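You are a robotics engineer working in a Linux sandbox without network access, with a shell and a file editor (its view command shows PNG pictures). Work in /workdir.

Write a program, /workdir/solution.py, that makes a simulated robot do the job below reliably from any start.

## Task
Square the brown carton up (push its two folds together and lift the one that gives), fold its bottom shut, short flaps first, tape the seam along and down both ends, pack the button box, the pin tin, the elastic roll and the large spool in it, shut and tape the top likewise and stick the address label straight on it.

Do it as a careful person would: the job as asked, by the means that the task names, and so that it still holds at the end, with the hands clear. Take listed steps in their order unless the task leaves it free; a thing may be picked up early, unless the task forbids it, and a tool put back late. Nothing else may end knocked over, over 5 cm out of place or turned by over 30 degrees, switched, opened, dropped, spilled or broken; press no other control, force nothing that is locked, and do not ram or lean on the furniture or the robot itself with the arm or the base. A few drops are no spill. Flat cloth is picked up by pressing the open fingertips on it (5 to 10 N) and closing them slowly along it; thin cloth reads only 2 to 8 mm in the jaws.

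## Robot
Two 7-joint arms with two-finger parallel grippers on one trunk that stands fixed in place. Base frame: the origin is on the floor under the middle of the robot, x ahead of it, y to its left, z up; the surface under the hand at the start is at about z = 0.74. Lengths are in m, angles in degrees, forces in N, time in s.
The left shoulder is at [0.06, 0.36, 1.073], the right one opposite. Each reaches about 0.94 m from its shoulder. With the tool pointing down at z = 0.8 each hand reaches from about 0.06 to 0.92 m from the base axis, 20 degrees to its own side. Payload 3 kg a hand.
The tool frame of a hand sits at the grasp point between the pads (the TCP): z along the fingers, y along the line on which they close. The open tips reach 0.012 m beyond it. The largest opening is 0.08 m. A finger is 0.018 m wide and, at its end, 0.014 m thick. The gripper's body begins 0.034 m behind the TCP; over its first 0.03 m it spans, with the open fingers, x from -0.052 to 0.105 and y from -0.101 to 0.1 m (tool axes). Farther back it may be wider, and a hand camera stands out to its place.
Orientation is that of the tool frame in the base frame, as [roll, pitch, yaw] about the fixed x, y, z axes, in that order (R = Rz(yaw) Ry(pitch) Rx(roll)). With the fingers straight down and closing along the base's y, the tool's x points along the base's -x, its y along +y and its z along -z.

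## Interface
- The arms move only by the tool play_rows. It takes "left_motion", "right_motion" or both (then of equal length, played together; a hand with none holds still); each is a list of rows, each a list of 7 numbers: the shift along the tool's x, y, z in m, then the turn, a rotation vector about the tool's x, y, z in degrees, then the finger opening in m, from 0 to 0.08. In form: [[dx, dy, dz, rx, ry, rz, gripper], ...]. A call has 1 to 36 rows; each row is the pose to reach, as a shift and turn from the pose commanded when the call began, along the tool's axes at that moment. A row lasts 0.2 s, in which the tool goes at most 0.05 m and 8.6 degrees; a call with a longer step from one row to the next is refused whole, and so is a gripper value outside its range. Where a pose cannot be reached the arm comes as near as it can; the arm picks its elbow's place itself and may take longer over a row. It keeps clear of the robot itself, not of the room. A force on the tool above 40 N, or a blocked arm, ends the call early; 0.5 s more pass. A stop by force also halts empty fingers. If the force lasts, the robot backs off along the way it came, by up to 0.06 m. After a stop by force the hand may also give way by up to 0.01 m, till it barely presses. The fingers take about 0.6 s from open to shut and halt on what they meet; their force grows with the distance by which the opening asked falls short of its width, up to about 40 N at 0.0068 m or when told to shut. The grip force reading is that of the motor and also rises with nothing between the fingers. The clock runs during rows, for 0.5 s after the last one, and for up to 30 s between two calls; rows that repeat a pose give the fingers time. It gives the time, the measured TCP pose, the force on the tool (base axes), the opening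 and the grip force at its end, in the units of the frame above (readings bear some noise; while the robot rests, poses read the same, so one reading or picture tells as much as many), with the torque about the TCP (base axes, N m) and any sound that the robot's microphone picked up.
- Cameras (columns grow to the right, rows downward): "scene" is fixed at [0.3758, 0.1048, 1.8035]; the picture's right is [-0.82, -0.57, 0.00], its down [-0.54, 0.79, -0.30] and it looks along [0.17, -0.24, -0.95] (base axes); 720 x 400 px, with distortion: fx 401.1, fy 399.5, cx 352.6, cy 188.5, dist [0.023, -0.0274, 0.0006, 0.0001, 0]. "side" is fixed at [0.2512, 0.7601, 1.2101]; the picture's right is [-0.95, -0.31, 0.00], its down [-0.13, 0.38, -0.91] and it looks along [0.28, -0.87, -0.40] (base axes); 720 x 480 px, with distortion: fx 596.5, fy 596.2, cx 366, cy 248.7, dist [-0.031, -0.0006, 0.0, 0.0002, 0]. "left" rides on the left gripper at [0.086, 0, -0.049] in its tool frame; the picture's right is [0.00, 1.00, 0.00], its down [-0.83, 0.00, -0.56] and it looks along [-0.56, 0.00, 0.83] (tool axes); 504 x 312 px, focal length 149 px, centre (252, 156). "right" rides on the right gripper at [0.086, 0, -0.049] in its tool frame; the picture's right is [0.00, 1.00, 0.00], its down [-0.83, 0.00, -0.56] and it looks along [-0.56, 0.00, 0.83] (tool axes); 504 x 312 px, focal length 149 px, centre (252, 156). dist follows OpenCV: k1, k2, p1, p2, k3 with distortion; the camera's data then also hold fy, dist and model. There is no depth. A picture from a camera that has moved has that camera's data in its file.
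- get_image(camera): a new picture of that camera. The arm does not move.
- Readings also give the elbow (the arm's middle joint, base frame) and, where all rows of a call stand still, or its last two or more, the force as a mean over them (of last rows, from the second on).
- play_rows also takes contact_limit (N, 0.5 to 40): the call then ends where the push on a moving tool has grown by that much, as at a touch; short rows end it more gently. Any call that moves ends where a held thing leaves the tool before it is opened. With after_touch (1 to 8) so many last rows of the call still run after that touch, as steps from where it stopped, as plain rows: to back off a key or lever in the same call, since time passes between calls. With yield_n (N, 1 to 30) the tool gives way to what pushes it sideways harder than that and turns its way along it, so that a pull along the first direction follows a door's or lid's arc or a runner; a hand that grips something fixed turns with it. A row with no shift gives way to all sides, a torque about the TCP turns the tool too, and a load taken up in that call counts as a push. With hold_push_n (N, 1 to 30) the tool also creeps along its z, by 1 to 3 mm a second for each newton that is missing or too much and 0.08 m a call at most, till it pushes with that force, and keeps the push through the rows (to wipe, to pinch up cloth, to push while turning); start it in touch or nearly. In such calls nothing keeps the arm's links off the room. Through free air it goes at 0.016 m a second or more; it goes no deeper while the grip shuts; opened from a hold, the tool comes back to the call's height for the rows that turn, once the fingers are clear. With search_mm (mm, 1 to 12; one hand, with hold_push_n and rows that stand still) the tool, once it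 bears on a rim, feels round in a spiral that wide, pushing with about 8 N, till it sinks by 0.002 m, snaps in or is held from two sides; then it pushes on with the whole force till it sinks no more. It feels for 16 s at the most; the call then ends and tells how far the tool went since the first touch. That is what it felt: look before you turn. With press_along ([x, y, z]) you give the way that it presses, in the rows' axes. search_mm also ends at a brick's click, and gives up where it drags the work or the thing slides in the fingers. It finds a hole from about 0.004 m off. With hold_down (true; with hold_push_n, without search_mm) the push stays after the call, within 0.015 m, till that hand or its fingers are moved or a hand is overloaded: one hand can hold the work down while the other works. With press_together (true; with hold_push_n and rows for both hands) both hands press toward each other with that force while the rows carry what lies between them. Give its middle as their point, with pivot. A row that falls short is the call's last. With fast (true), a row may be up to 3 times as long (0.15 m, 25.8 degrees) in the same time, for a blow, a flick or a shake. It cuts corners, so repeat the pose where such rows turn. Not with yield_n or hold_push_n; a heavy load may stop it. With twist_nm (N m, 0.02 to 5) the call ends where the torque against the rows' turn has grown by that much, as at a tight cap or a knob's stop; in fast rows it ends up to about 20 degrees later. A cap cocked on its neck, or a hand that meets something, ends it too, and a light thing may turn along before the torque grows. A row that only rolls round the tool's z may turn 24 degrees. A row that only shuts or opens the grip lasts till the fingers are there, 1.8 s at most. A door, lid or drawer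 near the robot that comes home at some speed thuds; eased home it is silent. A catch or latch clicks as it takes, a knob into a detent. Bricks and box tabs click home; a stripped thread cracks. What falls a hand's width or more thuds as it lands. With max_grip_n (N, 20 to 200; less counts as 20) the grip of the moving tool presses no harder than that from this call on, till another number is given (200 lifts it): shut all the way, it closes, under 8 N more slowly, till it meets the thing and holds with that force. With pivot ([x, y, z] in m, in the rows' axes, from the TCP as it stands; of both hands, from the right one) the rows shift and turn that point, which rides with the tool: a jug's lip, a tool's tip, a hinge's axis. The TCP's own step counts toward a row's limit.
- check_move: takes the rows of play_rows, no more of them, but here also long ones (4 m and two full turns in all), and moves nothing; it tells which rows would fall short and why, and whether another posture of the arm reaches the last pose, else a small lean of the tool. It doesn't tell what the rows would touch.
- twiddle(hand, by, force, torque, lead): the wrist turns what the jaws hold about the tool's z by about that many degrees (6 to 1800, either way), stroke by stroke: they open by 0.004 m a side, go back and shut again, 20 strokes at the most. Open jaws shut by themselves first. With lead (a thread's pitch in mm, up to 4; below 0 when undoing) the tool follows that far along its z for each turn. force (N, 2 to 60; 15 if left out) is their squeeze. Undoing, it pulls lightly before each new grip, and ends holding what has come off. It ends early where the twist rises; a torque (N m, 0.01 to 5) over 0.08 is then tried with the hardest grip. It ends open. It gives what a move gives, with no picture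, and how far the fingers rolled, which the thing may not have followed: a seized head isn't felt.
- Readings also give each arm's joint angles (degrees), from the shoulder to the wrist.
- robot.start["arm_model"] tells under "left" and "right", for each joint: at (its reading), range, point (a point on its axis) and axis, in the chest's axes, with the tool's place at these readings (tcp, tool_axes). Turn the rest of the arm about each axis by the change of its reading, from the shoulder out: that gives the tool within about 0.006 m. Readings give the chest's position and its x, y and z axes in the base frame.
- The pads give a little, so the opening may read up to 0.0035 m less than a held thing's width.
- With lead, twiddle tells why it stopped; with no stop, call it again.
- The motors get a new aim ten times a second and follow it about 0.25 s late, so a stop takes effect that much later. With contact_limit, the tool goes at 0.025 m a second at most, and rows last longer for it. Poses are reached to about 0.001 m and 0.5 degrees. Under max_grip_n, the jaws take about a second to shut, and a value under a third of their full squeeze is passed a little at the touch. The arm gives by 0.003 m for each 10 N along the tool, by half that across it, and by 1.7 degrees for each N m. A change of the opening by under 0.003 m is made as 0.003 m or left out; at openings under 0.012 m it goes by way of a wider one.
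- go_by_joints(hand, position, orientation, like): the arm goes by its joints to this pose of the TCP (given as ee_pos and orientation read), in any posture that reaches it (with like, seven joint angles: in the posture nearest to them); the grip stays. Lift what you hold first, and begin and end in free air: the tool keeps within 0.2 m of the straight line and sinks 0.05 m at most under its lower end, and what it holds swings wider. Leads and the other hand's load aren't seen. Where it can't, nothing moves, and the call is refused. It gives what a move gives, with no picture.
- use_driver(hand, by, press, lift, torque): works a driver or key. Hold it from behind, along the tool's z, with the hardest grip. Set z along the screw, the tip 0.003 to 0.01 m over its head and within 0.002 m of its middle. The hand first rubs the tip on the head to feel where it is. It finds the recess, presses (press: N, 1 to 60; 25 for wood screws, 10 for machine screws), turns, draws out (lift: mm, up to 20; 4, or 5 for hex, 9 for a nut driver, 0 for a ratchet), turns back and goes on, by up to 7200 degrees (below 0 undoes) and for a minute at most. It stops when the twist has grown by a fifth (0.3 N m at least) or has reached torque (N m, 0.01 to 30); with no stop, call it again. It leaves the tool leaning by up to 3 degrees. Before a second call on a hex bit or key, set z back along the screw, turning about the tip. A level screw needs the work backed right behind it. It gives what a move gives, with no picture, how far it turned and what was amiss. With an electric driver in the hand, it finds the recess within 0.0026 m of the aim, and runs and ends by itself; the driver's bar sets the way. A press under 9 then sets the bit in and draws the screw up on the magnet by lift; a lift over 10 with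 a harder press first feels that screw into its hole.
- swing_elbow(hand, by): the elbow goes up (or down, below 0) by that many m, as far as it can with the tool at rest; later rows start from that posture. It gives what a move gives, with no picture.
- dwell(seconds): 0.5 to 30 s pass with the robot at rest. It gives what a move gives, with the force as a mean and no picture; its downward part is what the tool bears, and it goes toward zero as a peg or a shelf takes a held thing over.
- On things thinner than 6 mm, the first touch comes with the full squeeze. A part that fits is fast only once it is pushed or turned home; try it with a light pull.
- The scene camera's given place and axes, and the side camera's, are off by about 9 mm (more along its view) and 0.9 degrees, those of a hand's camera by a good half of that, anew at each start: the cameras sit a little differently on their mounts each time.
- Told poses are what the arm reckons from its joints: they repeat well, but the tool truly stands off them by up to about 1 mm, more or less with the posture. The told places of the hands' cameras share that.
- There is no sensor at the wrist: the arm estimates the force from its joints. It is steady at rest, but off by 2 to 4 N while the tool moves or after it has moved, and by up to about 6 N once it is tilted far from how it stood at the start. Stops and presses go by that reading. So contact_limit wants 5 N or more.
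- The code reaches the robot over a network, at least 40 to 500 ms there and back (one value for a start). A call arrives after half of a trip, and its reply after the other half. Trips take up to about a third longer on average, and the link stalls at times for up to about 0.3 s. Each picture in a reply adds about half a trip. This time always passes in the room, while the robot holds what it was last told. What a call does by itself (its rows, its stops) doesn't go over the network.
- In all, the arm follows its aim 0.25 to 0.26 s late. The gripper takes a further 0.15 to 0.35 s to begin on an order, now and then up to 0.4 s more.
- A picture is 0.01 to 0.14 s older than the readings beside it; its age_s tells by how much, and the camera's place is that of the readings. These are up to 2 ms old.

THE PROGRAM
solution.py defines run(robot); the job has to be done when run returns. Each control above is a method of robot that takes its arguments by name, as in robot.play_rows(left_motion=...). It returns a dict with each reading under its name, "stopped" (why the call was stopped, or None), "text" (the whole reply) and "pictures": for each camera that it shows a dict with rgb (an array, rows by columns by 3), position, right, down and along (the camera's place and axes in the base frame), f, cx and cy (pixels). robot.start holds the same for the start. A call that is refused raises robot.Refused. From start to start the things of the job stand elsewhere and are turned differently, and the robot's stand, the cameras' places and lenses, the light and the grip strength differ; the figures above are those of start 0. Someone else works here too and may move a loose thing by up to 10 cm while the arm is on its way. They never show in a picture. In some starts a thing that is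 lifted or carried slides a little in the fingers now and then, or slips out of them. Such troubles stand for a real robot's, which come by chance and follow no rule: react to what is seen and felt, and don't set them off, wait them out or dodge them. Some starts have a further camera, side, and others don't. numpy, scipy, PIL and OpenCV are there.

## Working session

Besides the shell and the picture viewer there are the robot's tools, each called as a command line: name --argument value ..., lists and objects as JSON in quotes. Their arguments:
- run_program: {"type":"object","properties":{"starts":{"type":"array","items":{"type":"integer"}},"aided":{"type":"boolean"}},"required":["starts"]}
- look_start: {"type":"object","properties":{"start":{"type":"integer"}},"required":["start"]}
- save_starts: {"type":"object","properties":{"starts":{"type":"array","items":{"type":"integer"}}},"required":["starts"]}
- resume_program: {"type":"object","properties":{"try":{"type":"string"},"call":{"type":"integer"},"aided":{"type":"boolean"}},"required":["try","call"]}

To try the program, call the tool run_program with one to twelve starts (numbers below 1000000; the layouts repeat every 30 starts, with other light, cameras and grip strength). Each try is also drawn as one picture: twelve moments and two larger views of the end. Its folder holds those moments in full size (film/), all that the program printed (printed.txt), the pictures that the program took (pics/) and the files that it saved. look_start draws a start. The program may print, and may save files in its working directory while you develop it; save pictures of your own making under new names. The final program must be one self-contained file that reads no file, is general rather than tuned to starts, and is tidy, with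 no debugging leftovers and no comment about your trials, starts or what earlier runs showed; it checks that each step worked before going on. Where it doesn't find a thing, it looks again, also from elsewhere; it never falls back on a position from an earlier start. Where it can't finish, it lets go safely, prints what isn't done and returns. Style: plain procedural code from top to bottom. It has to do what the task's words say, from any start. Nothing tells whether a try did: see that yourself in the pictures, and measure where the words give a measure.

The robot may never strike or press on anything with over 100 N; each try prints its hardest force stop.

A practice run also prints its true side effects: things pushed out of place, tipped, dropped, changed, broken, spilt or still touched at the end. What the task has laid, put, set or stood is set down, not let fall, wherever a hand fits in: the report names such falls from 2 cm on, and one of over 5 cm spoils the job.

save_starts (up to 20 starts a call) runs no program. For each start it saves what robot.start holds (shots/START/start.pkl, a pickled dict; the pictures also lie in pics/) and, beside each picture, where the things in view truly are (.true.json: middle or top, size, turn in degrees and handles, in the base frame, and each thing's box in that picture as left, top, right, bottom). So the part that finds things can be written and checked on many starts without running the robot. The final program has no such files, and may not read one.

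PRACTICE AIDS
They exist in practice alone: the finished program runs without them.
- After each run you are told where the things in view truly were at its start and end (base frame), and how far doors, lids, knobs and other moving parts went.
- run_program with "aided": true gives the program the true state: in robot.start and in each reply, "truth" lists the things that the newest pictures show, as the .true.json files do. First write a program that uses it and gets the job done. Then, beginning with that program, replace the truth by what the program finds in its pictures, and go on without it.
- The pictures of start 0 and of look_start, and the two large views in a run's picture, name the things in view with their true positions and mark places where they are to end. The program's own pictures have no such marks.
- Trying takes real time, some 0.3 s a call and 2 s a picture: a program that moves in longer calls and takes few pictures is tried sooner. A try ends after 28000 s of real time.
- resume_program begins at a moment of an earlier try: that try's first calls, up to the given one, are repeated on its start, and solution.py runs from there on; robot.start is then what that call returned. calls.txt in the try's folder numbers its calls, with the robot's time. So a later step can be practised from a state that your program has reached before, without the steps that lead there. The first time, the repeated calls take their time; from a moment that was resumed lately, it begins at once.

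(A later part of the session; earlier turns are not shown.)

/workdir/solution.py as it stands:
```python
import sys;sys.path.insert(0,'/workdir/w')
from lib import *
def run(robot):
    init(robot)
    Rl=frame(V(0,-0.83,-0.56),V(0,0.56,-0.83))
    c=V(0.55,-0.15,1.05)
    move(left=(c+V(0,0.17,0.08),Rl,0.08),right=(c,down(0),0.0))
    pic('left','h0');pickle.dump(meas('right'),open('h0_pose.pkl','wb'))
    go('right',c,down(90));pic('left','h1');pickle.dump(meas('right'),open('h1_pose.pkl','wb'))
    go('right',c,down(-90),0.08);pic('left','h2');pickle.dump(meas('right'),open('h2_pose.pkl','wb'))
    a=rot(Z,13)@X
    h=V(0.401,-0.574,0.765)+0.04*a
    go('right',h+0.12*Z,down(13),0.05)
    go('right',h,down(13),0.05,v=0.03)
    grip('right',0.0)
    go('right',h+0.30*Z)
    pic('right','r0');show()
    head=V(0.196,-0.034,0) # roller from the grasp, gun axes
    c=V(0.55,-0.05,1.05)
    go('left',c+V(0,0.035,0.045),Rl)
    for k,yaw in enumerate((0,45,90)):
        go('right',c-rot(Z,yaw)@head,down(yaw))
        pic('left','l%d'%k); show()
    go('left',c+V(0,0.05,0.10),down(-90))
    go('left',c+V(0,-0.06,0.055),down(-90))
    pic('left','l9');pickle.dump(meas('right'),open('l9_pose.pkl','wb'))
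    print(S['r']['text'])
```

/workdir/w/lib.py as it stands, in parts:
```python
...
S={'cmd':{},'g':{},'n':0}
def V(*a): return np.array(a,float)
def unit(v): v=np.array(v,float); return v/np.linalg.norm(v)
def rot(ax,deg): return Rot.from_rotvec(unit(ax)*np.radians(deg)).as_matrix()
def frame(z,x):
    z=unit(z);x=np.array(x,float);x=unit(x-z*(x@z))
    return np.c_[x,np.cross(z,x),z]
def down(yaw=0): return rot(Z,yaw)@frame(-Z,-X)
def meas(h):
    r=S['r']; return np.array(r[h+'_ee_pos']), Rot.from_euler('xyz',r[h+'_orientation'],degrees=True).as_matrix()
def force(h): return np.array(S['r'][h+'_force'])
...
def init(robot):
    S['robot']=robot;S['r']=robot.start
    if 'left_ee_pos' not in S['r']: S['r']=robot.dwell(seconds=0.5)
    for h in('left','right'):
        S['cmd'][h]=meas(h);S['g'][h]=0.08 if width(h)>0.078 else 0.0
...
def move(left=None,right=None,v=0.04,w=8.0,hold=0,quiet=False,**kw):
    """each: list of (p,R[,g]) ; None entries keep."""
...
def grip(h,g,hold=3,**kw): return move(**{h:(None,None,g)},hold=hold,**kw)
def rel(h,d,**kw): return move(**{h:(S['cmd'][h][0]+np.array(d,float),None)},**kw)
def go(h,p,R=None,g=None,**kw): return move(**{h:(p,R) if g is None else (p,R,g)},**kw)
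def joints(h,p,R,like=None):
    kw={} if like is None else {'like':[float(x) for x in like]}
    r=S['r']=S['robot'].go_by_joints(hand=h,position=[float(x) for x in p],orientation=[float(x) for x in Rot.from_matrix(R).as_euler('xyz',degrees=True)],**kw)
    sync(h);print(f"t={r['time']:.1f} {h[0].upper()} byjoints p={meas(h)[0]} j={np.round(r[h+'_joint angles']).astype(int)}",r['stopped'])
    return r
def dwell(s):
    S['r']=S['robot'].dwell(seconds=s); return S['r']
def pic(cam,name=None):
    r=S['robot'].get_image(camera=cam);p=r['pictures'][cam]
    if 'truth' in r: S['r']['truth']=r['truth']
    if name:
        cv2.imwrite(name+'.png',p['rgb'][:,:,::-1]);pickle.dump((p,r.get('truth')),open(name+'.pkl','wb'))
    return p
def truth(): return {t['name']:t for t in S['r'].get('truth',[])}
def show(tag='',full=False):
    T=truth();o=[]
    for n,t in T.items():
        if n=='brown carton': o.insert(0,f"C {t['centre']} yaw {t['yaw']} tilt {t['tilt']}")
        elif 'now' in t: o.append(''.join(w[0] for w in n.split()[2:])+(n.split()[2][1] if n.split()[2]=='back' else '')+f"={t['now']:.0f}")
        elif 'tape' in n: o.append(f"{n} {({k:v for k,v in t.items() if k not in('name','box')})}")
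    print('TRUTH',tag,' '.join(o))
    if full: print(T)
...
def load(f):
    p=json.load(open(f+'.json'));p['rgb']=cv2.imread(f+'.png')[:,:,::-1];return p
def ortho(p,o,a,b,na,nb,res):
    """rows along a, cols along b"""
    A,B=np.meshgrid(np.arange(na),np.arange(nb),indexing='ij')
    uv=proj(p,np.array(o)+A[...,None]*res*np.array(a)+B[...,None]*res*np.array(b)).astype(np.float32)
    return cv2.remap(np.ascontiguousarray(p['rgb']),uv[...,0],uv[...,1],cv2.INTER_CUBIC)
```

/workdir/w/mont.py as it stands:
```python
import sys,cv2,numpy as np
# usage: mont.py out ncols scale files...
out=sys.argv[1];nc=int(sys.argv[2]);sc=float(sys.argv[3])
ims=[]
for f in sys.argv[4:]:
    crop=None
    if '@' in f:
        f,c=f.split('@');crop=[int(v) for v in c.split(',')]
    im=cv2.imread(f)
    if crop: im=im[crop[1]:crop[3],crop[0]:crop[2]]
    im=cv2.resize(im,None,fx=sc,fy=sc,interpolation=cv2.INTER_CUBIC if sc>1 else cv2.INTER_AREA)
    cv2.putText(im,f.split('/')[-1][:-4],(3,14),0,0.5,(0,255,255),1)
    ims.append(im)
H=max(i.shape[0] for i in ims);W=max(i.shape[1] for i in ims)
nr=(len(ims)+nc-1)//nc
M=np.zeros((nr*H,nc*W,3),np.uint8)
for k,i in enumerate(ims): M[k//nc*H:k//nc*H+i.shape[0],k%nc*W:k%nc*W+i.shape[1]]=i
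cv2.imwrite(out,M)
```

```bash
cd /workdir/runs/005_start6; ls film; cat > /tmp/a.py <<'E'
import sys;sys.path.insert(0,'/workdir/w')
from lib import *
ims=[]
for f,ax in(('h0',0),('h1',1),('h2',1)):
    p,_=pickle.load(open(f+'.pkl','rb'));P,R=pickle.load(open(f+'_pose.pkl','rb'))
    b=R[:,ax];a=R[:,2]
    im=ortho(p,P-0.22*a-0.14*b,a,b,500,560,0.0005)[:,:,::-1].copy()
    for k in range(-22,3,2):
        r=int((0.22+k*0.01)/0.0005);cv2.line(im,(0,r),(560,r),(0,255,0) if k==0 else (160,90,90),1);cv2.putText(im,str(k),(0,r),0,0.4,(255,255,0))
    for k in range(-14,15,2):
        r=int((0.14+k*0.01)/0.0005);cv2.line(im,(r,0),(r,850),(0,255,0) if k==0 else (160,90,90),1);cv2.putText(im,str(k),(r,12),0,0.4,(255,255,0))
    ims.append(im)
cv2.imwrite('/workdir/w/a.png',np.hstack(ims))
E
python3 /tmp/a.py
```

```text
00_0s.png
01_7s.png
02_7s.png
03_12s.png
04_12s.png
05_18s.png
06_18s.png
07_26s.png
08_26s.png
09_33s.png
10_33s.png
11_35s.png
```

View /workdir/w/a.png

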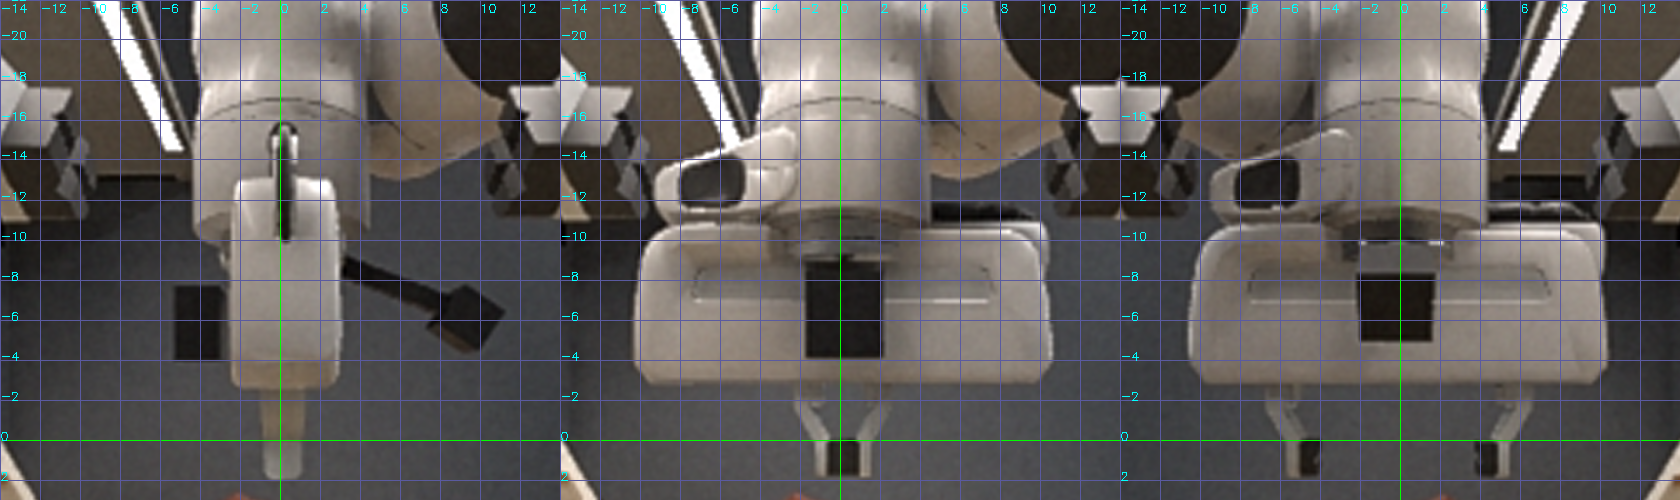

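View /workdir/runs/005_start6/film.png

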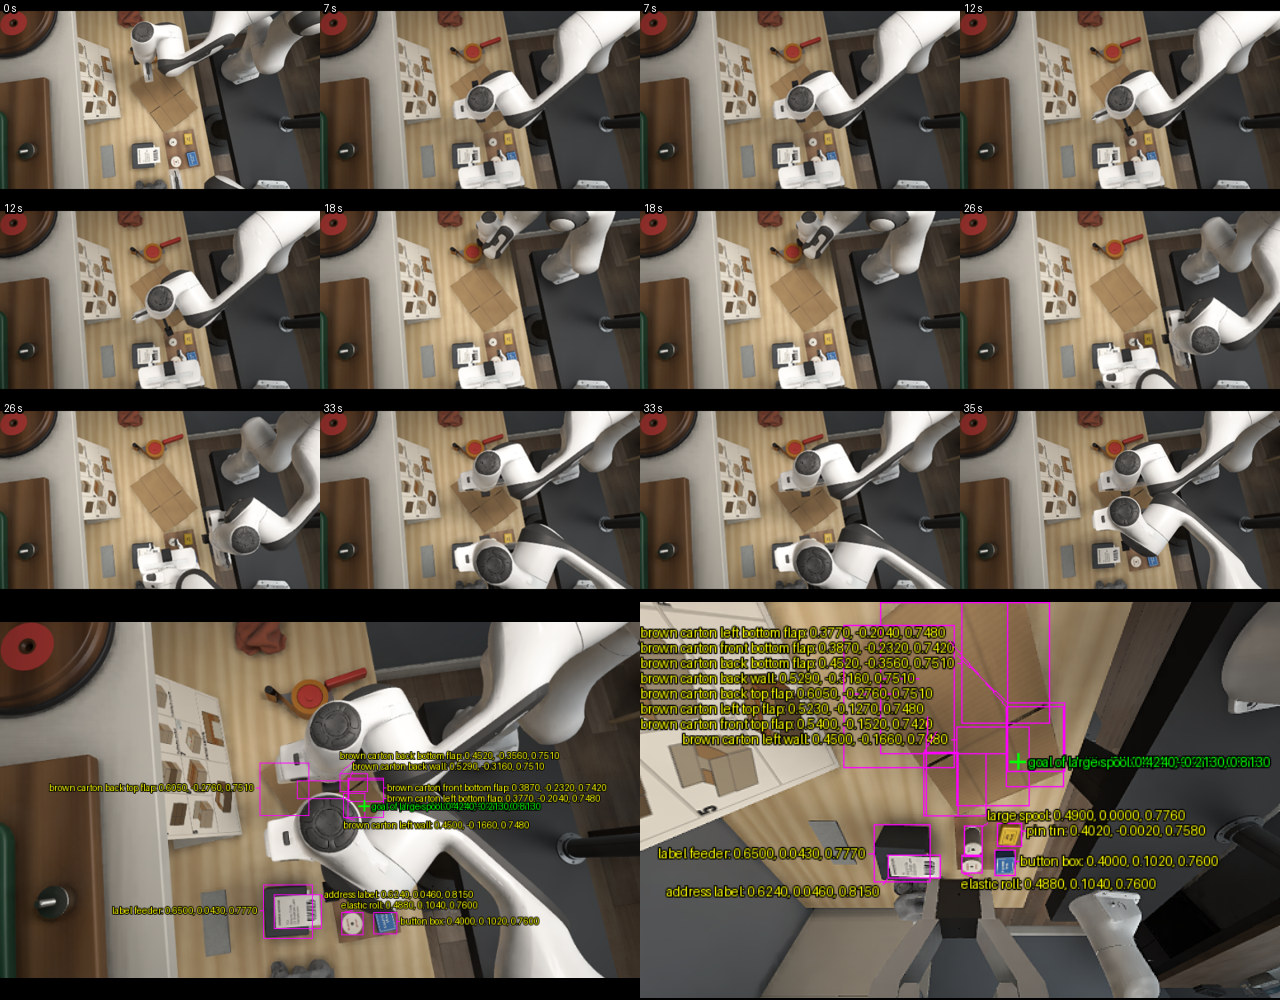

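```bash
cd /workdir; cat > solution.py <<'E'
import sys;sys.path.insert(0,'/workdir/w')
from lib import *
def run(robot):
    init(robot)
    Rl=frame(V(0,-0.83,-0.56),V(0,0.56,-0.83))
    a=rot(Z,13)@X
    h=V(0.401,-0.574,0.769)+0.04*a
    go('right',h+0.12*Z,down(13),0.05)
    go('right',h,down(13),0.05,v=0.03)
    grip('right',0.0)
    for dz in (0.005,0.01,0.02,0.04,0.1):
        go('right',h+dz*Z,v=0.01);pic('side');show();print(S['r']['right_ft_torque'])
    go('right',h+0.30*Z)
    pic('right','r0');show()
    head=V(0.196,-0.034,0) # roller from the grasp, gun axes
    c=V(0.55,-0.05,1.05)
    go('left',c+V(0,0.035,0.045),Rl)
    for k,yaw in enumerate((0,45,90)):
        go('right',c-rot(Z,yaw)@head,down(yaw))
        pic('left','l%d'%k); show()
    go('left',c+V(0,0.05,0.10),down(-90))
    go('left',c+V(0,-0.06,0.055),down(-90))
    pic('left','l9');pickle.dump(meas('right'),open('l9_pose.pkl','wb'));show()
E
```

```text
(no output)
```

run_program --starts '[6]' --aided true

```text
start 6: the program ran to its end; ended at 32 s after 25 calls; force stops 0; side effects: np gun is still touched; picture: runs/006_start6/film.png
truly, at the start (base frame, m): brown carton middle [0.464, -0.192, 0.742], turned -62.0 degrees; button box middle [0.4, 0.102, 0.76], turned -86.0 degrees; brown carton inside top [0.424, -0.213, 0.813], turned -62.0 degrees; pin tin middle [0.402, -0.002, 0.758], turned -94.0 degrees; elastic roll middle [0.488, 0.104, 0.76], turned -89.0 degrees; large spool middle [0.49, 0.0, 0.776], turned -89.0 degrees; address label middle [0.624, 0.046, 0.815], turned -95.0 degrees; brown carton back wall middle [0.529, -0.316, 0.751], turned to 178.0 degrees (shut 90.0, open 0.0); brown carton back top flap middle [0.605, -0.276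, 0.751], turned to 0.0 degrees (shut 90.0, open 0.0); brown carton back bottom flap middle [0.452, -0.356, 0.751], turned to 0.0 degrees (shut 90.0, open 0.0); red tape gun middle [0.489, -0.536, 0.769], turned 13.0 degrees; grey cardigan middle [0.645, 0.259, 0.768], its own corners (two of the hem, then the upper outer ends) [[0.653, 0.333, 0.743], [0.715, 0.18, 0.743], [0.644, 0.205, 0.745], [0.588, 0.261, 0.742]], the middle of its top edge [0.703, 0.287, 0.742], 16% lying open; label feeder middle [0.65, 0.043, 0.777], turned -95.0 degrees; carton leaflet middle [0.862, -0.378, 0.873], turned -86.0 degrees; notions board middle [0.445, 0.051, 0.744], turned -89.0 degrees; brown carton front top flap middle [0.54, -0.152, 0.742], turned to 0.0 degrees (shut 90.0, open 0.0)
truly, at the end (base frame, m): brown carton middle [0.464, -0.192, 0.742], turned -62.0 degrees; button box middle [0.4, 0.102, 0.76], turned -86.0 degrees; brown carton inside top [0.424, -0.213, 0.813], turned -62.0 degrees; pin tin middle [0.402, -0.002, 0.758], turned -94.0 degrees; elastic roll middle [0.488, 0.104, 0.76], turned -89.0 degrees; large spool middle [0.49, 0.0, 0.776], turned -89.0 degrees; address label middle [0.624, 0.046, 0.815], turned -95.0 degrees; red tape gun middle [0.499, -0.192, 1.049], turned 90.0 degrees; brown carton back wall middle [0.529, -0.316, 0.751], turned to 178.0 degrees (shut 90.0, open 0.0); brown carton back top flap middle [0.605, -0.276, 0.751], turned to 0.0 degrees (shut 90.0, open 0.0); brown carton left wall middle [0.45, -0.166, 0.748], turned to 2.0 degrees (shut 90.0, open 0.0); brown carton front top flap middle [0.54, -0.152, 0.742], turned to 0.0 degrees (shut 90.0, open 0.0); brown carton left top flap middle [0.523, -0.127, 0.748], turned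 to 0.0 degrees (shut 90.0, open 0.0); brown carton back bottom flap middle [0.452, -0.356, 0.751], turned to 0.0 degrees (shut 90.0, open 0.0); brown carton front bottom flap middle [0.387, -0.232, 0.742], turned to 0.0 degrees (shut 90.0, open 0.0); brown carton left bottom flap middle [0.377, -0.204, 0.748], turned to 0.0 degrees (shut 90.0, open 0.0)
truly, parts that move: brown carton back wall turns from 90 (shut) to 0 (open) degrees: 178 at the start, 178 to 178 on the way, 178 at the end; brown carton back top flap turns from 90 (shut) to 0 (open) degrees: 0 at the start, 0 to 0 on the way, 0 at the end; brown carton back bottom flap turns from 90 (shut) to 0 (open) degrees: 0 at the start, 0 to 0 on the way, 0 at the end; brown carton front top flap turns from 90 (shut) to 0 (open) degrees: 0 at the start, 0 to 0 on the way, 0 at the end; brown carton front bottom flap turns from 90 (shut) to 0 (open) degrees: 0 at the start, 0 to 0 on the way, 0 at the end; brown carton left top flap turns from 90 (shut) to 0 (open) degrees: 0 at the start, 0 to 0 on the way, 0 at the end; brown carton left wall turns from 90 (shut) to 0 (open) degrees: 2 at the start, 2 to 2 on the way, 2 at the end; brown carton left bottom flap turns from 90 (shut) to 0 (open) degrees: 0 at the start, 0 to 0 on the way, 0 at the end
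75, 0.809]]} bbfa=0 bwa=178 btfa=0 fbf=0
[-0.19, 0.14, 0.01]
t=13.6 R p=[ 0.4387 -0.5653  0.8688] err=1.3mm/0.1 F=[-0.7 -0.8 -5.8] w=0.0218 j=[-15   3 -13 151   1  26 -42]
TRUTH  C [0.464, -0.192, 0.742] yaw -62.0 tilt 0 red tape gun {'centre': [0.488, -0.537, 0.869], 'size': [0.307, 0.125, 0.058], 'yaw': 13.0, 'tilt': 0, 'foot_top_z': [0.839, 0.898], 'handles': [[0.401, -0.575, 0.869]]} bbfa=0 bwa=178 btfa=0 fbf=0
[-0.04, 0.39, 0.04]
t=15.5 R p=[ 0.4386 -0.5653  1.0692] err=1.4mm/0.1 F=[ 0.8 -1.4 -4.7] w=0.0218 j=[-16 -21 -12 140  -5  60 -38]
TRUTH  C [0.464, -0.192, 0.742] yaw -62.0 tilt 0 red tape gun {'centre': [0.488, -0.536, 1.069], 'size': [0.307, 0.125, 0.058], 'yaw': 13.0, 'tilt': 0, 'foot_top_z': [1.039, 1.098], 'handles': [[0.4, -0.574, 1.069]]} bbfa=0 bwa=178 ltf=0 ftf=0
t=19.1 L p=[ 0.5504 -0.0156  1.095 ] err=0.7mm/0.4 F=[ 1.6 -0.3  0. ] w=0.08 j=[  30    3   -1  122   72   50 -110]
t=22.7 R p=[ 0.3534 -0.0161  1.0496] err=0.7mm/0.1 F=[-1.7 -0.6 -5. ] w=0.0218 j=[  9 -19  39 138  14  58  38]
TRUTH  C [0.464, -0.192, 0.742] yaw -62.0 tilt 0 red tape gun {'centre': [0.408, 0.001, 1.049], 'size': [0.307, 0.125, 0.058], 'yaw': 0.0, 'tilt': 0, 'foot_top_z': [1.019, 1.079], 'handles': [[0.314, -0.016, 1.05]]} lw=2 lbf=0 ltf=0 fbf=0 ftf=0
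t=25.2 R p=[ 0.3871 -0.1645  1.0497] err=0.4mm/0.5 F=[-0.4 -0.1 -4.7] w=0.0218 j=[ 12 -30  18 150  10  59 -22]
TRUTH  C [0.464, -0.192, 0.742] yaw -62.0 tilt 0 red tape gun {'centre': [0.414, -0.114, 1.049], 'size': [0.307, 0.125, 0.058], 'yaw': 45.0, 'tilt': 1, 'foot_top_z': [1.018, 1.08], 'handles': [[0.359, -0.192, 1.05]]} lbf=0 lw=2 fbf=0 ltf=0 ftf=0 bbfa=0 bwa=178
t=27.4 R p=[ 0.516  -0.2469  1.0498] err=0.9mm/0.4 F=[-1.2  0.9 -4.8] w=0.0218 j=[ 11 -12   3 136   0  56 -76]
TRUTH  C [0.464, -0.192, 0.742] yaw -62.0 tilt 0 red tape gun {'centre': [0.499, -0.192, 1.049], 'size': [0.307, 0.125, 0.058], 'yaw': 90.0, 'tilt': 1, 'foot_top_z': [1.018, 1.08], 'handles': [[0.515, -0.286, 1.05]]} bwa=178 btfa=0 lw=2 ftf=0 ltf=0 bbfa=0 fbf=0 lbf=0
t=29.9 L p=[0.5507 0.0001 1.1506] err=0.9mm/0.2 F=[ 1.  -2.2 -1.2] w=0.08 j=[ 36   8   1  96   0  76 -54]
t=31.8 L p=[ 0.5497 -0.1096  1.1054] err=0.6mm/0.2 F=[-0.6 -0.9  0.9] w=0.08 j=[ 25  25  24  82 -10  76 -40]
TRUTH  C [0.464, -0.192, 0.742] yaw -62.0 tilt 0 red tape gun {'centre': [0.499, -0.193, 1.049], 'size': [0.307, 0.125, 0.058], 'yaw': 90.0, 'tilt': 0, 'foot_top_z': [1.019, 1.08], 'handles': [[0.516, -0.286, 1.05]]} bwa=178 btfa=0 lw=2 ftf=0 ltf=0 bbfa=0 fbf=0 lbf=0
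```

```bash
cd /workdir/runs/006_start6; cat > /tmp/a.py <<'E'
import sys;sys.path.insert(0,'/workdir/w')
from lib import *
p,_=pickle.load(open('l9.pkl','rb'));P,R=pickle.load(open('l9_pose.pkl','rb'))
a=-R[:,0];b=R[:,1];c=-R[:,2]
o=P+0.054*a+0.0172*b+0.027*c
res=0.00015
im=ortho(p,o+0.165*a+0.0*b,-a,-b,500,500,res)[:,:,::-1].copy()
for k in range(9,17):
    r=int((0.165-k*0.01)/res);cv2.line(im,(0,r),(560,r),(160,90,90),1);cv2.putText(im,str(k),(0,r),0,0.4,(255,255,0))
for k in range(-7,1):
    r=int((0.0-k*0.01)/res);cv2.line(im,(r,0),(r,850),(160,90,90),1);cv2.putText(im,str(k),(r,12),0,0.4,(255,255,0))
ims=[im]
for f in('l0','l1','l2'):
    q=cv2.imread(f+'.png')[::-1,::-1]
    ims.append(cv2.resize(q[106:206,202:302],(500,500),interpolation=cv2.INTER_CUBIC))
cv2.imwrite('/workdir/w/a.png',np.vstack([np.hstack(ims[:2]),np.hstack(ims[2:])]))
E
python3 /tmp/a.py
```

```text
(no output)
```

View /workdir/w/a.png

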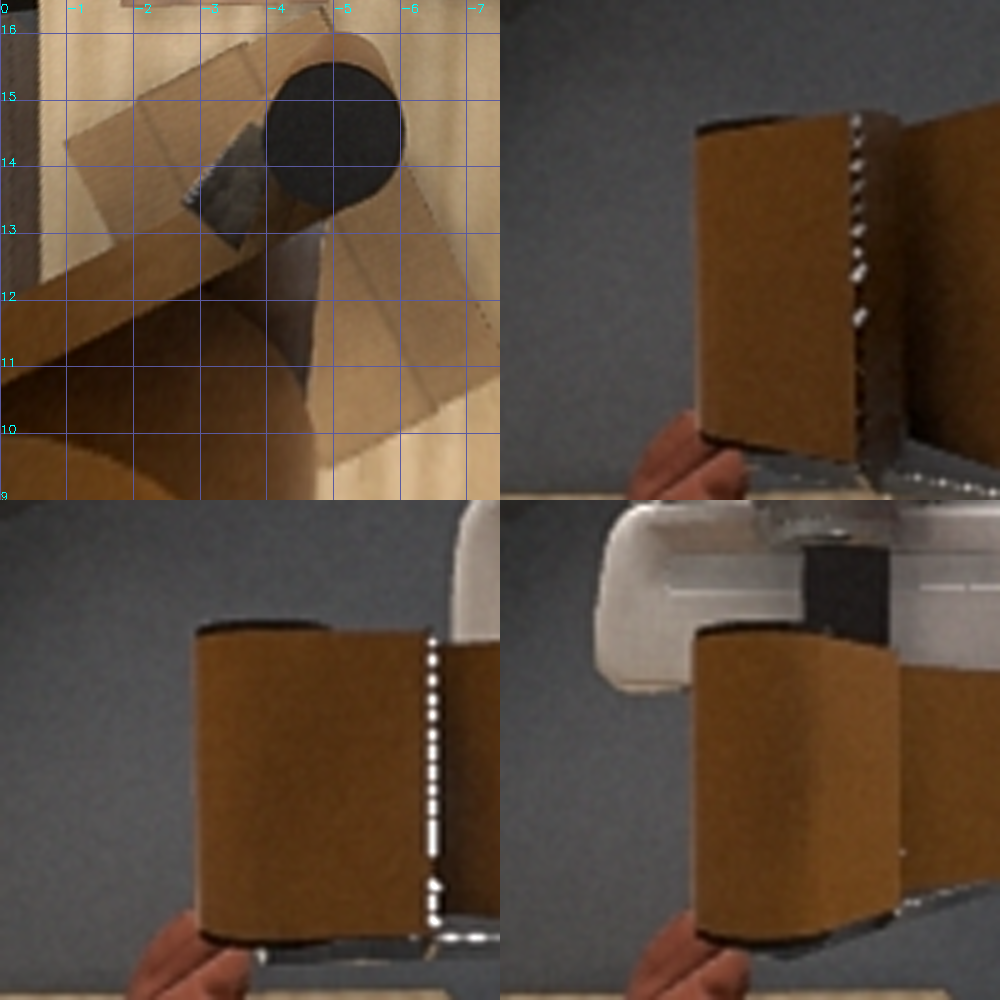

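```bash
cd /workdir; cat >> w/lib.py <<'E'
ROLLER=V(-0.197,-0.034,0.0)  # in tool axes
def gunpose(c,n,t,th):
    """roller centre c; n into the surface; t travel; th: angle of n from a towards b"""
    n=unit(n);t=unit(t);s,k=np.sin(np.radians(th)),np.cos(np.radians(th))
    a=n*k+t*s; b=n*s-t*k
    R=np.c_[-a,b,-np.cross(a,b)]
    return np.array(c)-R@ROLLER,R
E
cat > solution.py <<'E'
import sys;sys.path.insert(0,'/workdir/w')
from lib import *
def run(robot):
    init(robot)
    t=rot(Z,118)@X
    c=V(0.497,-0.254,0.753+0.011)
    go('left',V(0.55,0.2,1.1),down(-60))
    p,R=gunpose(c-0.12*t+0.15*Z,-Z,t,-10)
    joints('right',p,R)
    go('right',*gunpose(c-0.12*t+0.02*Z,-Z,t,-10));dwell(1);print('F0',force('right'),S['r']['right_ft_torque'])
    go('right',*gunpose(c-0.12*t-0.01*Z,-Z,t,-10),v=0.002,contact_limit=6)
    pic('side');show()
    for k in range(5):
        rel('right',0.03*t,v=0.006,hold=2);print(S['r']['right_mean force'],S['r']['right_ft_torque'])
    pic('side','s1');pic('scene','c1');show()
    p,R=meas('right');c1=p+R@ROLLER
    for th in (10,25,35):
        go('right',*gunpose(c1,-Z,t,th),v=0.015,w=3,hold=2);print(th,S['r']['right_mean force'],S['r']['right_ft_torque'])
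    pic('side','s2')
    for k in range(4):
        rel('right',0.01*Z+0.005*t,v=0.004,hold=2);print(S['r']['right_mean force'],S['r']['right_ft_torque'])
    pic('side','s3');show()
    print(list(truth()))
E
```

```text
(no output)
```

resume_program --try "006_start6" --call 25 --aided true

```text
start 6: the program ran to its end; ended at 71 s after 22 calls; force stops 0; side effects: np gun is still touched; picture: runs/007_start6/film.png
truly, at the start (base frame, m): brown carton middle [0.464, -0.192, 0.742], turned -62.0 degrees; button box middle [0.4, 0.102, 0.76], turned -86.0 degrees; brown carton inside top [0.424, -0.213, 0.813], turned -62.0 degrees; pin tin middle [0.402, -0.002, 0.758], turned -94.0 degrees; elastic roll middle [0.488, 0.104, 0.76], turned -89.0 degrees; large spool middle [0.49, 0.0, 0.776], turned -89.0 degrees; address label middle [0.624, 0.046, 0.815], turned -95.0 degrees; brown carton back wall middle [0.529, -0.316, 0.751], turned to 178.0 degrees (shut 90.0, open 0.0); brown carton back top flap middle [0.605, -0.276, 0.751], turned to 0.0 degrees (shut 90.0, open 0.0); brown carton back bottom flap middle [0.452, -0.356, 0.751], turned to 0.0 degrees (shut 90.0, open 0.0); red tape gun middle [0.489, -0.536, 0.769], turned 13.0 degrees; grey cardigan middle [0.645, 0.259, 0.768], its own corners (two of the hem, then the upper outer ends) [[0.653, 0.333, 0.743], [0.715, 0.18, 0.743], [0.644, 0.205, 0.745], [0.588, 0.261, 0.742]], the middle of its top edge [0.703, 0.287, 0.742], 16% lying open; label feeder middle [0.65, 0.043, 0.777], turned -95.0 degrees; carton leaflet middle [0.862, -0.378, 0.873], turned -86.0 degrees; notions board middle [0.445, 0.051, 0.744], turned -89.0 degrees; brown carton front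 top flap middle [0.54, -0.152, 0.742], turned to 0.0 degrees (shut 90.0, open 0.0)
truly, at the end (base frame, m): brown carton middle [0.464, -0.192, 0.742], turned -62.0 degrees; button box middle [0.4, 0.102, 0.76], turned -86.0 degrees; brown carton inside top [0.424, -0.213, 0.813], turned -62.0 degrees; pin tin middle [0.402, -0.002, 0.758], turned -94.0 degrees; elastic roll middle [0.488, 0.104, 0.76], turned -89.0 degrees; large spool middle [0.49, 0.0, 0.776], turned -89.0 degrees; address label middle [0.624, 0.046, 0.815], turned -95.0 degrees; red tape gun middle [0.539, -0.321, 0.89], turned 109.0 degrees; brown carton back wall middle [0.529, -0.316, 0.751], turned to 178.0 degrees (shut 90.0, open 0.0); brown carton back top flap middle [0.605, -0.276, 0.751], turned to 0.0 degrees (shut 90.0, open 0.0); brown carton back bottom flap middle [0.452, -0.356, 0.751], turned to 0.0 degrees (shut 90.0, open 0.0); brown carton front top flap middle [0.54, -0.152, 0.742], turned to 0.1 degrees (shut 90.0, open 0.0); brown carton front bottom flap middle [0.387, -0.232, 0.742], turned to 0.0 degrees (shut 90.0, open 0.0); brown carton left wall middle [0.45, -0.166, 0.748], turned to 2.0 degrees (shut 90.0, open 0.0); brown carton left top flap middle [0.523, -0.127, 0.748], turned to 0.0 degrees (shut 90.0, open 0.0); brown carton left bottom flap middle [0.377, -0.204, 0.748], turned to 0.0 degrees (shut 90.0, open 0.0)
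truly, parts that move: brown carton back wall turns from 90 (shut) to 0 (open) degrees: 178 at the start, 178 to 178 on the way, 178 at the end; brown carton back top flap turns from 90 (shut) to 0 (open) degrees: 0 at the start, 0 to 0 on the way, 0 at the end; brown carton back bottom flap turns from 90 (shut) to 0 (open) degrees: 0 at the start, 0 to 0 on the way, 0 at the end; brown carton front top flap turns from 90 (shut) to 0 (open) degrees: 0 at the start, 0 to 0.1 on the way, 0.1 at the end; brown carton front bottom flap turns from 90 (shut) to 0 (open) degrees: 0 at the start, 0 to 0 on the way, 0 at the end; brown carton left top flap turns from 90 (shut) to 0 (open) degrees: 0 at the start, 0 to 0 on the way, 0 at the end; brown carton left wall turns from 90 (shut) to 0 (open) degrees: 2 at the start, 2 to 2 on the way, 2 at the end; brown carton left bottom flap turns from 90 (shut) to 0 (open) degrees: 0 at the start, 0 to 0 on the way, 0 at the end
  6   0 -12 163 145  75  -1]
[1.97, -4.41, 6.73] [-0.15, -0.16, 0.41]
t=53.1 R p=[ 0.5111 -0.281   0.9627] err=2.6mm/0.8 F=[ 1.7 -4.5  9.8] w=0.0218 j=[  8  -2 -10 165 150  75  -3]
[1.63, -4.4, 9.67] [-0.3, 0.0, 0.43]
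t=55.2 R p=[ 0.497  -0.2546  0.9629] err=2.8mm/0.7 F=[ 1.4 -3.7  9. ] w=0.0218 j=[ 11  -4  -7 167 156  74  -4]
[1.3, -3.73, 9.04] [-0.19, 0.07, 0.32]
t=57.2 R p=[ 0.4831 -0.228   0.963 ] err=3.0mm/0.9 F=[ 1.  -3.1 11.4] w=0.0218 j=[ 14  -5  -4 169 162  74  -6]
[1.16, -3.04, 11.54] [-0.15, -0.06, 0.35]
TRUTH  C [0.464, -0.192, 0.742] yaw -62.0 tilt 0 red tape gun {'centre': [0.501, -0.249, 0.913], 'size': [0.307, 0.125, 0.058], 'yaw': -35.0, 'tilt': 95, 'foot_top_z': [0.749, 1.078], 'handles': [[0.477, -0.223, 1.001]]} lw=2 bwa=178 ltf=0 ftf=0 lbf=0 fbf=0 btfa=0 bbfa=0
t=60.2 R p=[ 0.5163 -0.291   0.9511] err=0.9mm/0.4 F=[ 0.9 -0.8  2. ] w=0.0218 j=[  7   1 -11 164 147  78  19]
10 [0.82, -1.17, 2.04] [0.39, 0.28, 0.18]
t=62.3 R p=[ 0.5383 -0.3321  0.9274] err=0.7mm/0.8 F=[ 1.2 -1.3  2.7] w=0.0218 j=[  3   9 -14 159 141  82  35]
25 [1.24, -1.26, 2.37] [0.37, 0.5, 0.27]
t=64.2 R p=[ 0.5507 -0.3556  0.9052] err=0.9mm/0.9 F=[ 0.6 -3.4  3.8] w=0.0218 j=[  0  16 -15 154 138  85  46]
35 [0.79, -4.06, 4.14] [0.63, 0.61, 0.28]
t=66.1 R p=[ 0.5487 -0.3516  0.9142] err=1.1mm/0.5 F=[ 0.8 -3.  -3.5] w=0.0218 j=[  1  14 -14 156 138  84  44]
[0.81, -2.96, -3.27] [0.0, -0.02, 0.26]
t=67.7 R p=[ 0.5465 -0.3474  0.925 ] err=0.8mm/0.3 F=[ 0.3 -3.5 -3.9] w=0.0218 j=[  1  11 -14 157 139  82  45]
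[0.28, -3.38, -3.8] [-0.19, -0.02, 0.36]
t=69.4 R p=[ 0.5443 -0.3428  0.9349] err=0.6mm/0.3 F=[ 0.9 -2.8 -3.6] w=0.0218 j=[  2   9 -14 158 139  81  45]
[1.0, -2.62, -3.75] [-0.11, -0.01, 0.31]
t=71.1 R p=[ 0.5418 -0.3385  0.9446] err=0.8mm/0.3 F=[ 2.  -2.3 -3.8] w=0.0218 j=[  2   6 -14 158 140  79  46]
[1.88, -2.25, -3.65] [-0.23, -0.03, 0.33]
TRUTH  C [0.464, -0.192, 0.742] yaw -62.0 tilt 0 red tape gun {'centre': [0.539, -0.321, 0.89], 'size': [0.307, 0.125, 0.058], 'yaw': 109.0, 'tilt': 95, 'foot_top_z': [0.727, 1.054], 'handles': [[0.55, -0.36, 0.977]]} bwa=178 btfa=0 bbfa=0 ftf=0 fbf=0 lw=2 ltf=0 lbf=0
['brown carton', 'button box', 'brown carton inside', 'pin tin', 'elastic roll', 'large spool', 'address label', 'red tape gun', 'brown carton back wall', 'brown carton back top flap', 'brown carton back bottom flap', 'brown carton front top flap', 'brown carton front bottom flap', 'brown carton left wall', 'brown carton left top flap', 'brown carton left bottom flap']
```

```bash
cd /workdir/runs/007_start6; head -14 printed.txt | cut -c1-220; python3 ../../w/mont.py /workdir/w/a.png 2 1.0 s1.png s2.png s3.png c1.png
```

```text
t=34.3 L p=[0.55   0.2006 1.0992] err=1.0mm/0.6 F=[ 1.3 -1.8 -0.3] w=0.08 j=[  6  -7  11 122   2  64 -44]
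t=40.0 R byjoints p=[ 0.5533 -0.3598  1.114 ] j=[  3 -22 -14 155 130  53  20] None
t=41.5 R p=[ 0.5519 -0.3606  0.984 ] err=1.7mm/0.5 F=[ 1.6 -1.5 -3. ] w=0.0218 j=[  2   0 -17 157 136  73   6]
F0 [ 1.3 -1.3 -2.9] [0.08, 0.15, 0.2]
t=46.7 R p=[ 0.5531 -0.3601  0.9601] err=6.2mm/0.5 F=[ 0.7 -1.5 -2.5] w=0.0218 j=[  2   4 -16 156 137  76   4]
   !! stopped in row 14 (right hand): the force on the tool changed by as much as was asked; the commanded pose now lies on the row's line, as far along as the tool got ["stopped in row 14 (right hand): the force on the 
TRUTH  C [0.464, -0.192, 0.745] yaw -62.0 tilt 2 red tape gun {'centre': [0.57, -0.381, 0.91], 'size': [0.307, 0.125, 0.058], 'yaw': -36.0, 'tilt': 95, 'foot_top_z': [0.746, 1.074], 'handles': [[0.548, -0.355, 0.999]]} b
t=49.0 R p=[ 0.5388 -0.3334  0.9609] err=0.9mm/0.4 F=[ 1.1 -4.3  4.5] w=0.0218 j=[  4   2 -14 160 140  76   1]
[1.05, -4.12, 4.67] [-0.23, 0.0, 0.38]
t=51.0 R p=[ 0.5247 -0.3074  0.962 ] err=1.9mm/0.6 F=[ 1.7 -4.3  6.6] w=0.0218 j=[  6   0 -12 163 145  75  -1]
[1.97, -4.41, 6.73] [-0.15, -0.16, 0.41]
t=53.1 R p=[ 0.5111 -0.281   0.9627] err=2.6mm/0.8 F=[ 1.7 -4.5  9.8] w=0.0218 j=[  8  -2 -10 165 150  75  -3]
[1.63, -4.4, 9.67] [-0.3, 0.0, 0.43]
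t=55.2 R p=[ 0.497  -0.2546  0.9629] err=2.8mm/0.7 F=[ 1.4 -3.7  9. ] w=0.0218 j=[ 11  -4  -7 167 156  74  -4]
```

View /workdir/w/a.png

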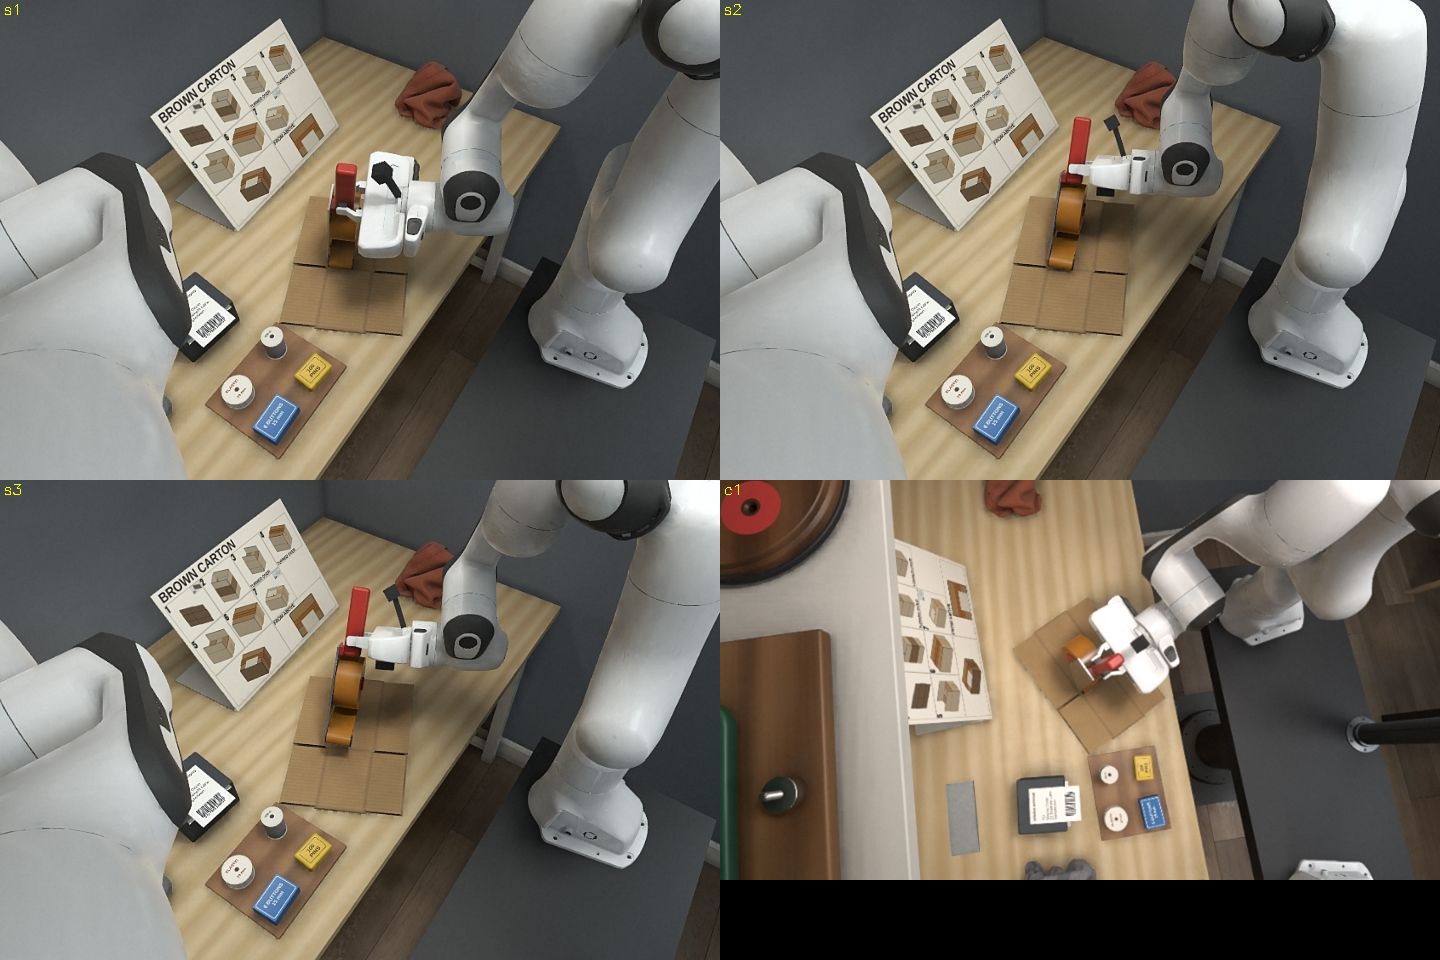

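```bash
cd /workdir; cat > solution.py <<'E'
import sys;sys.path.insert(0,'/workdir/w')
from lib import *
def look(tag):
    pic('side','s_'+tag);show(tag)
def run(robot):
    init(robot)
    Rr=frame(-Z,Y)
    Rl=rot(X,-22)@frame(-Z,Y)
    print(Rl)
    move(left=(V(0.58,-0.025,0.85),Rl,0.0),right=(V(0.56,-0.41,0.85),Rr,0.0))
    move(left=(V(0.58,-0.03,0.757),Rl,0.0),right=(V(0.56,-0.41,0.7535),Rr,0.0),v=0.02)
    go('left',V(0.58,-0.04,0.757),v=0.004)
    dwell(0.5);print(force('left'),force('right'))
    go('right',V(0.56,-0.385,0.7535),v=0.002,contact_limit=6)
    look('touch')
    p0=S['cmd']['right'][0]
    def arc(a): return p0+V(0,0.14*(1-np.cos(np.radians(a))),0.14*np.sin(np.radians(a)))
    for a in (10,20,35,50,65):
        move(right=[(arc(b),None) for b in np.linspace(a-(10 if a<30 else 15),a,6)[1:]],hold=2);print(S['r']['left_force'],S['r']['right_mean force'])
        look('a%d'%a)
    move(right=[(arc(b),None) for b in np.linspace(65,45,6)[1:]],hold=2);look('b45')
    move(right=[(arc(b),None) for b in np.linspace(45,25,6)[1:]],hold=2);look('b25')
    dwell(5);look('b25w')
E
```

```text
(no output)
```

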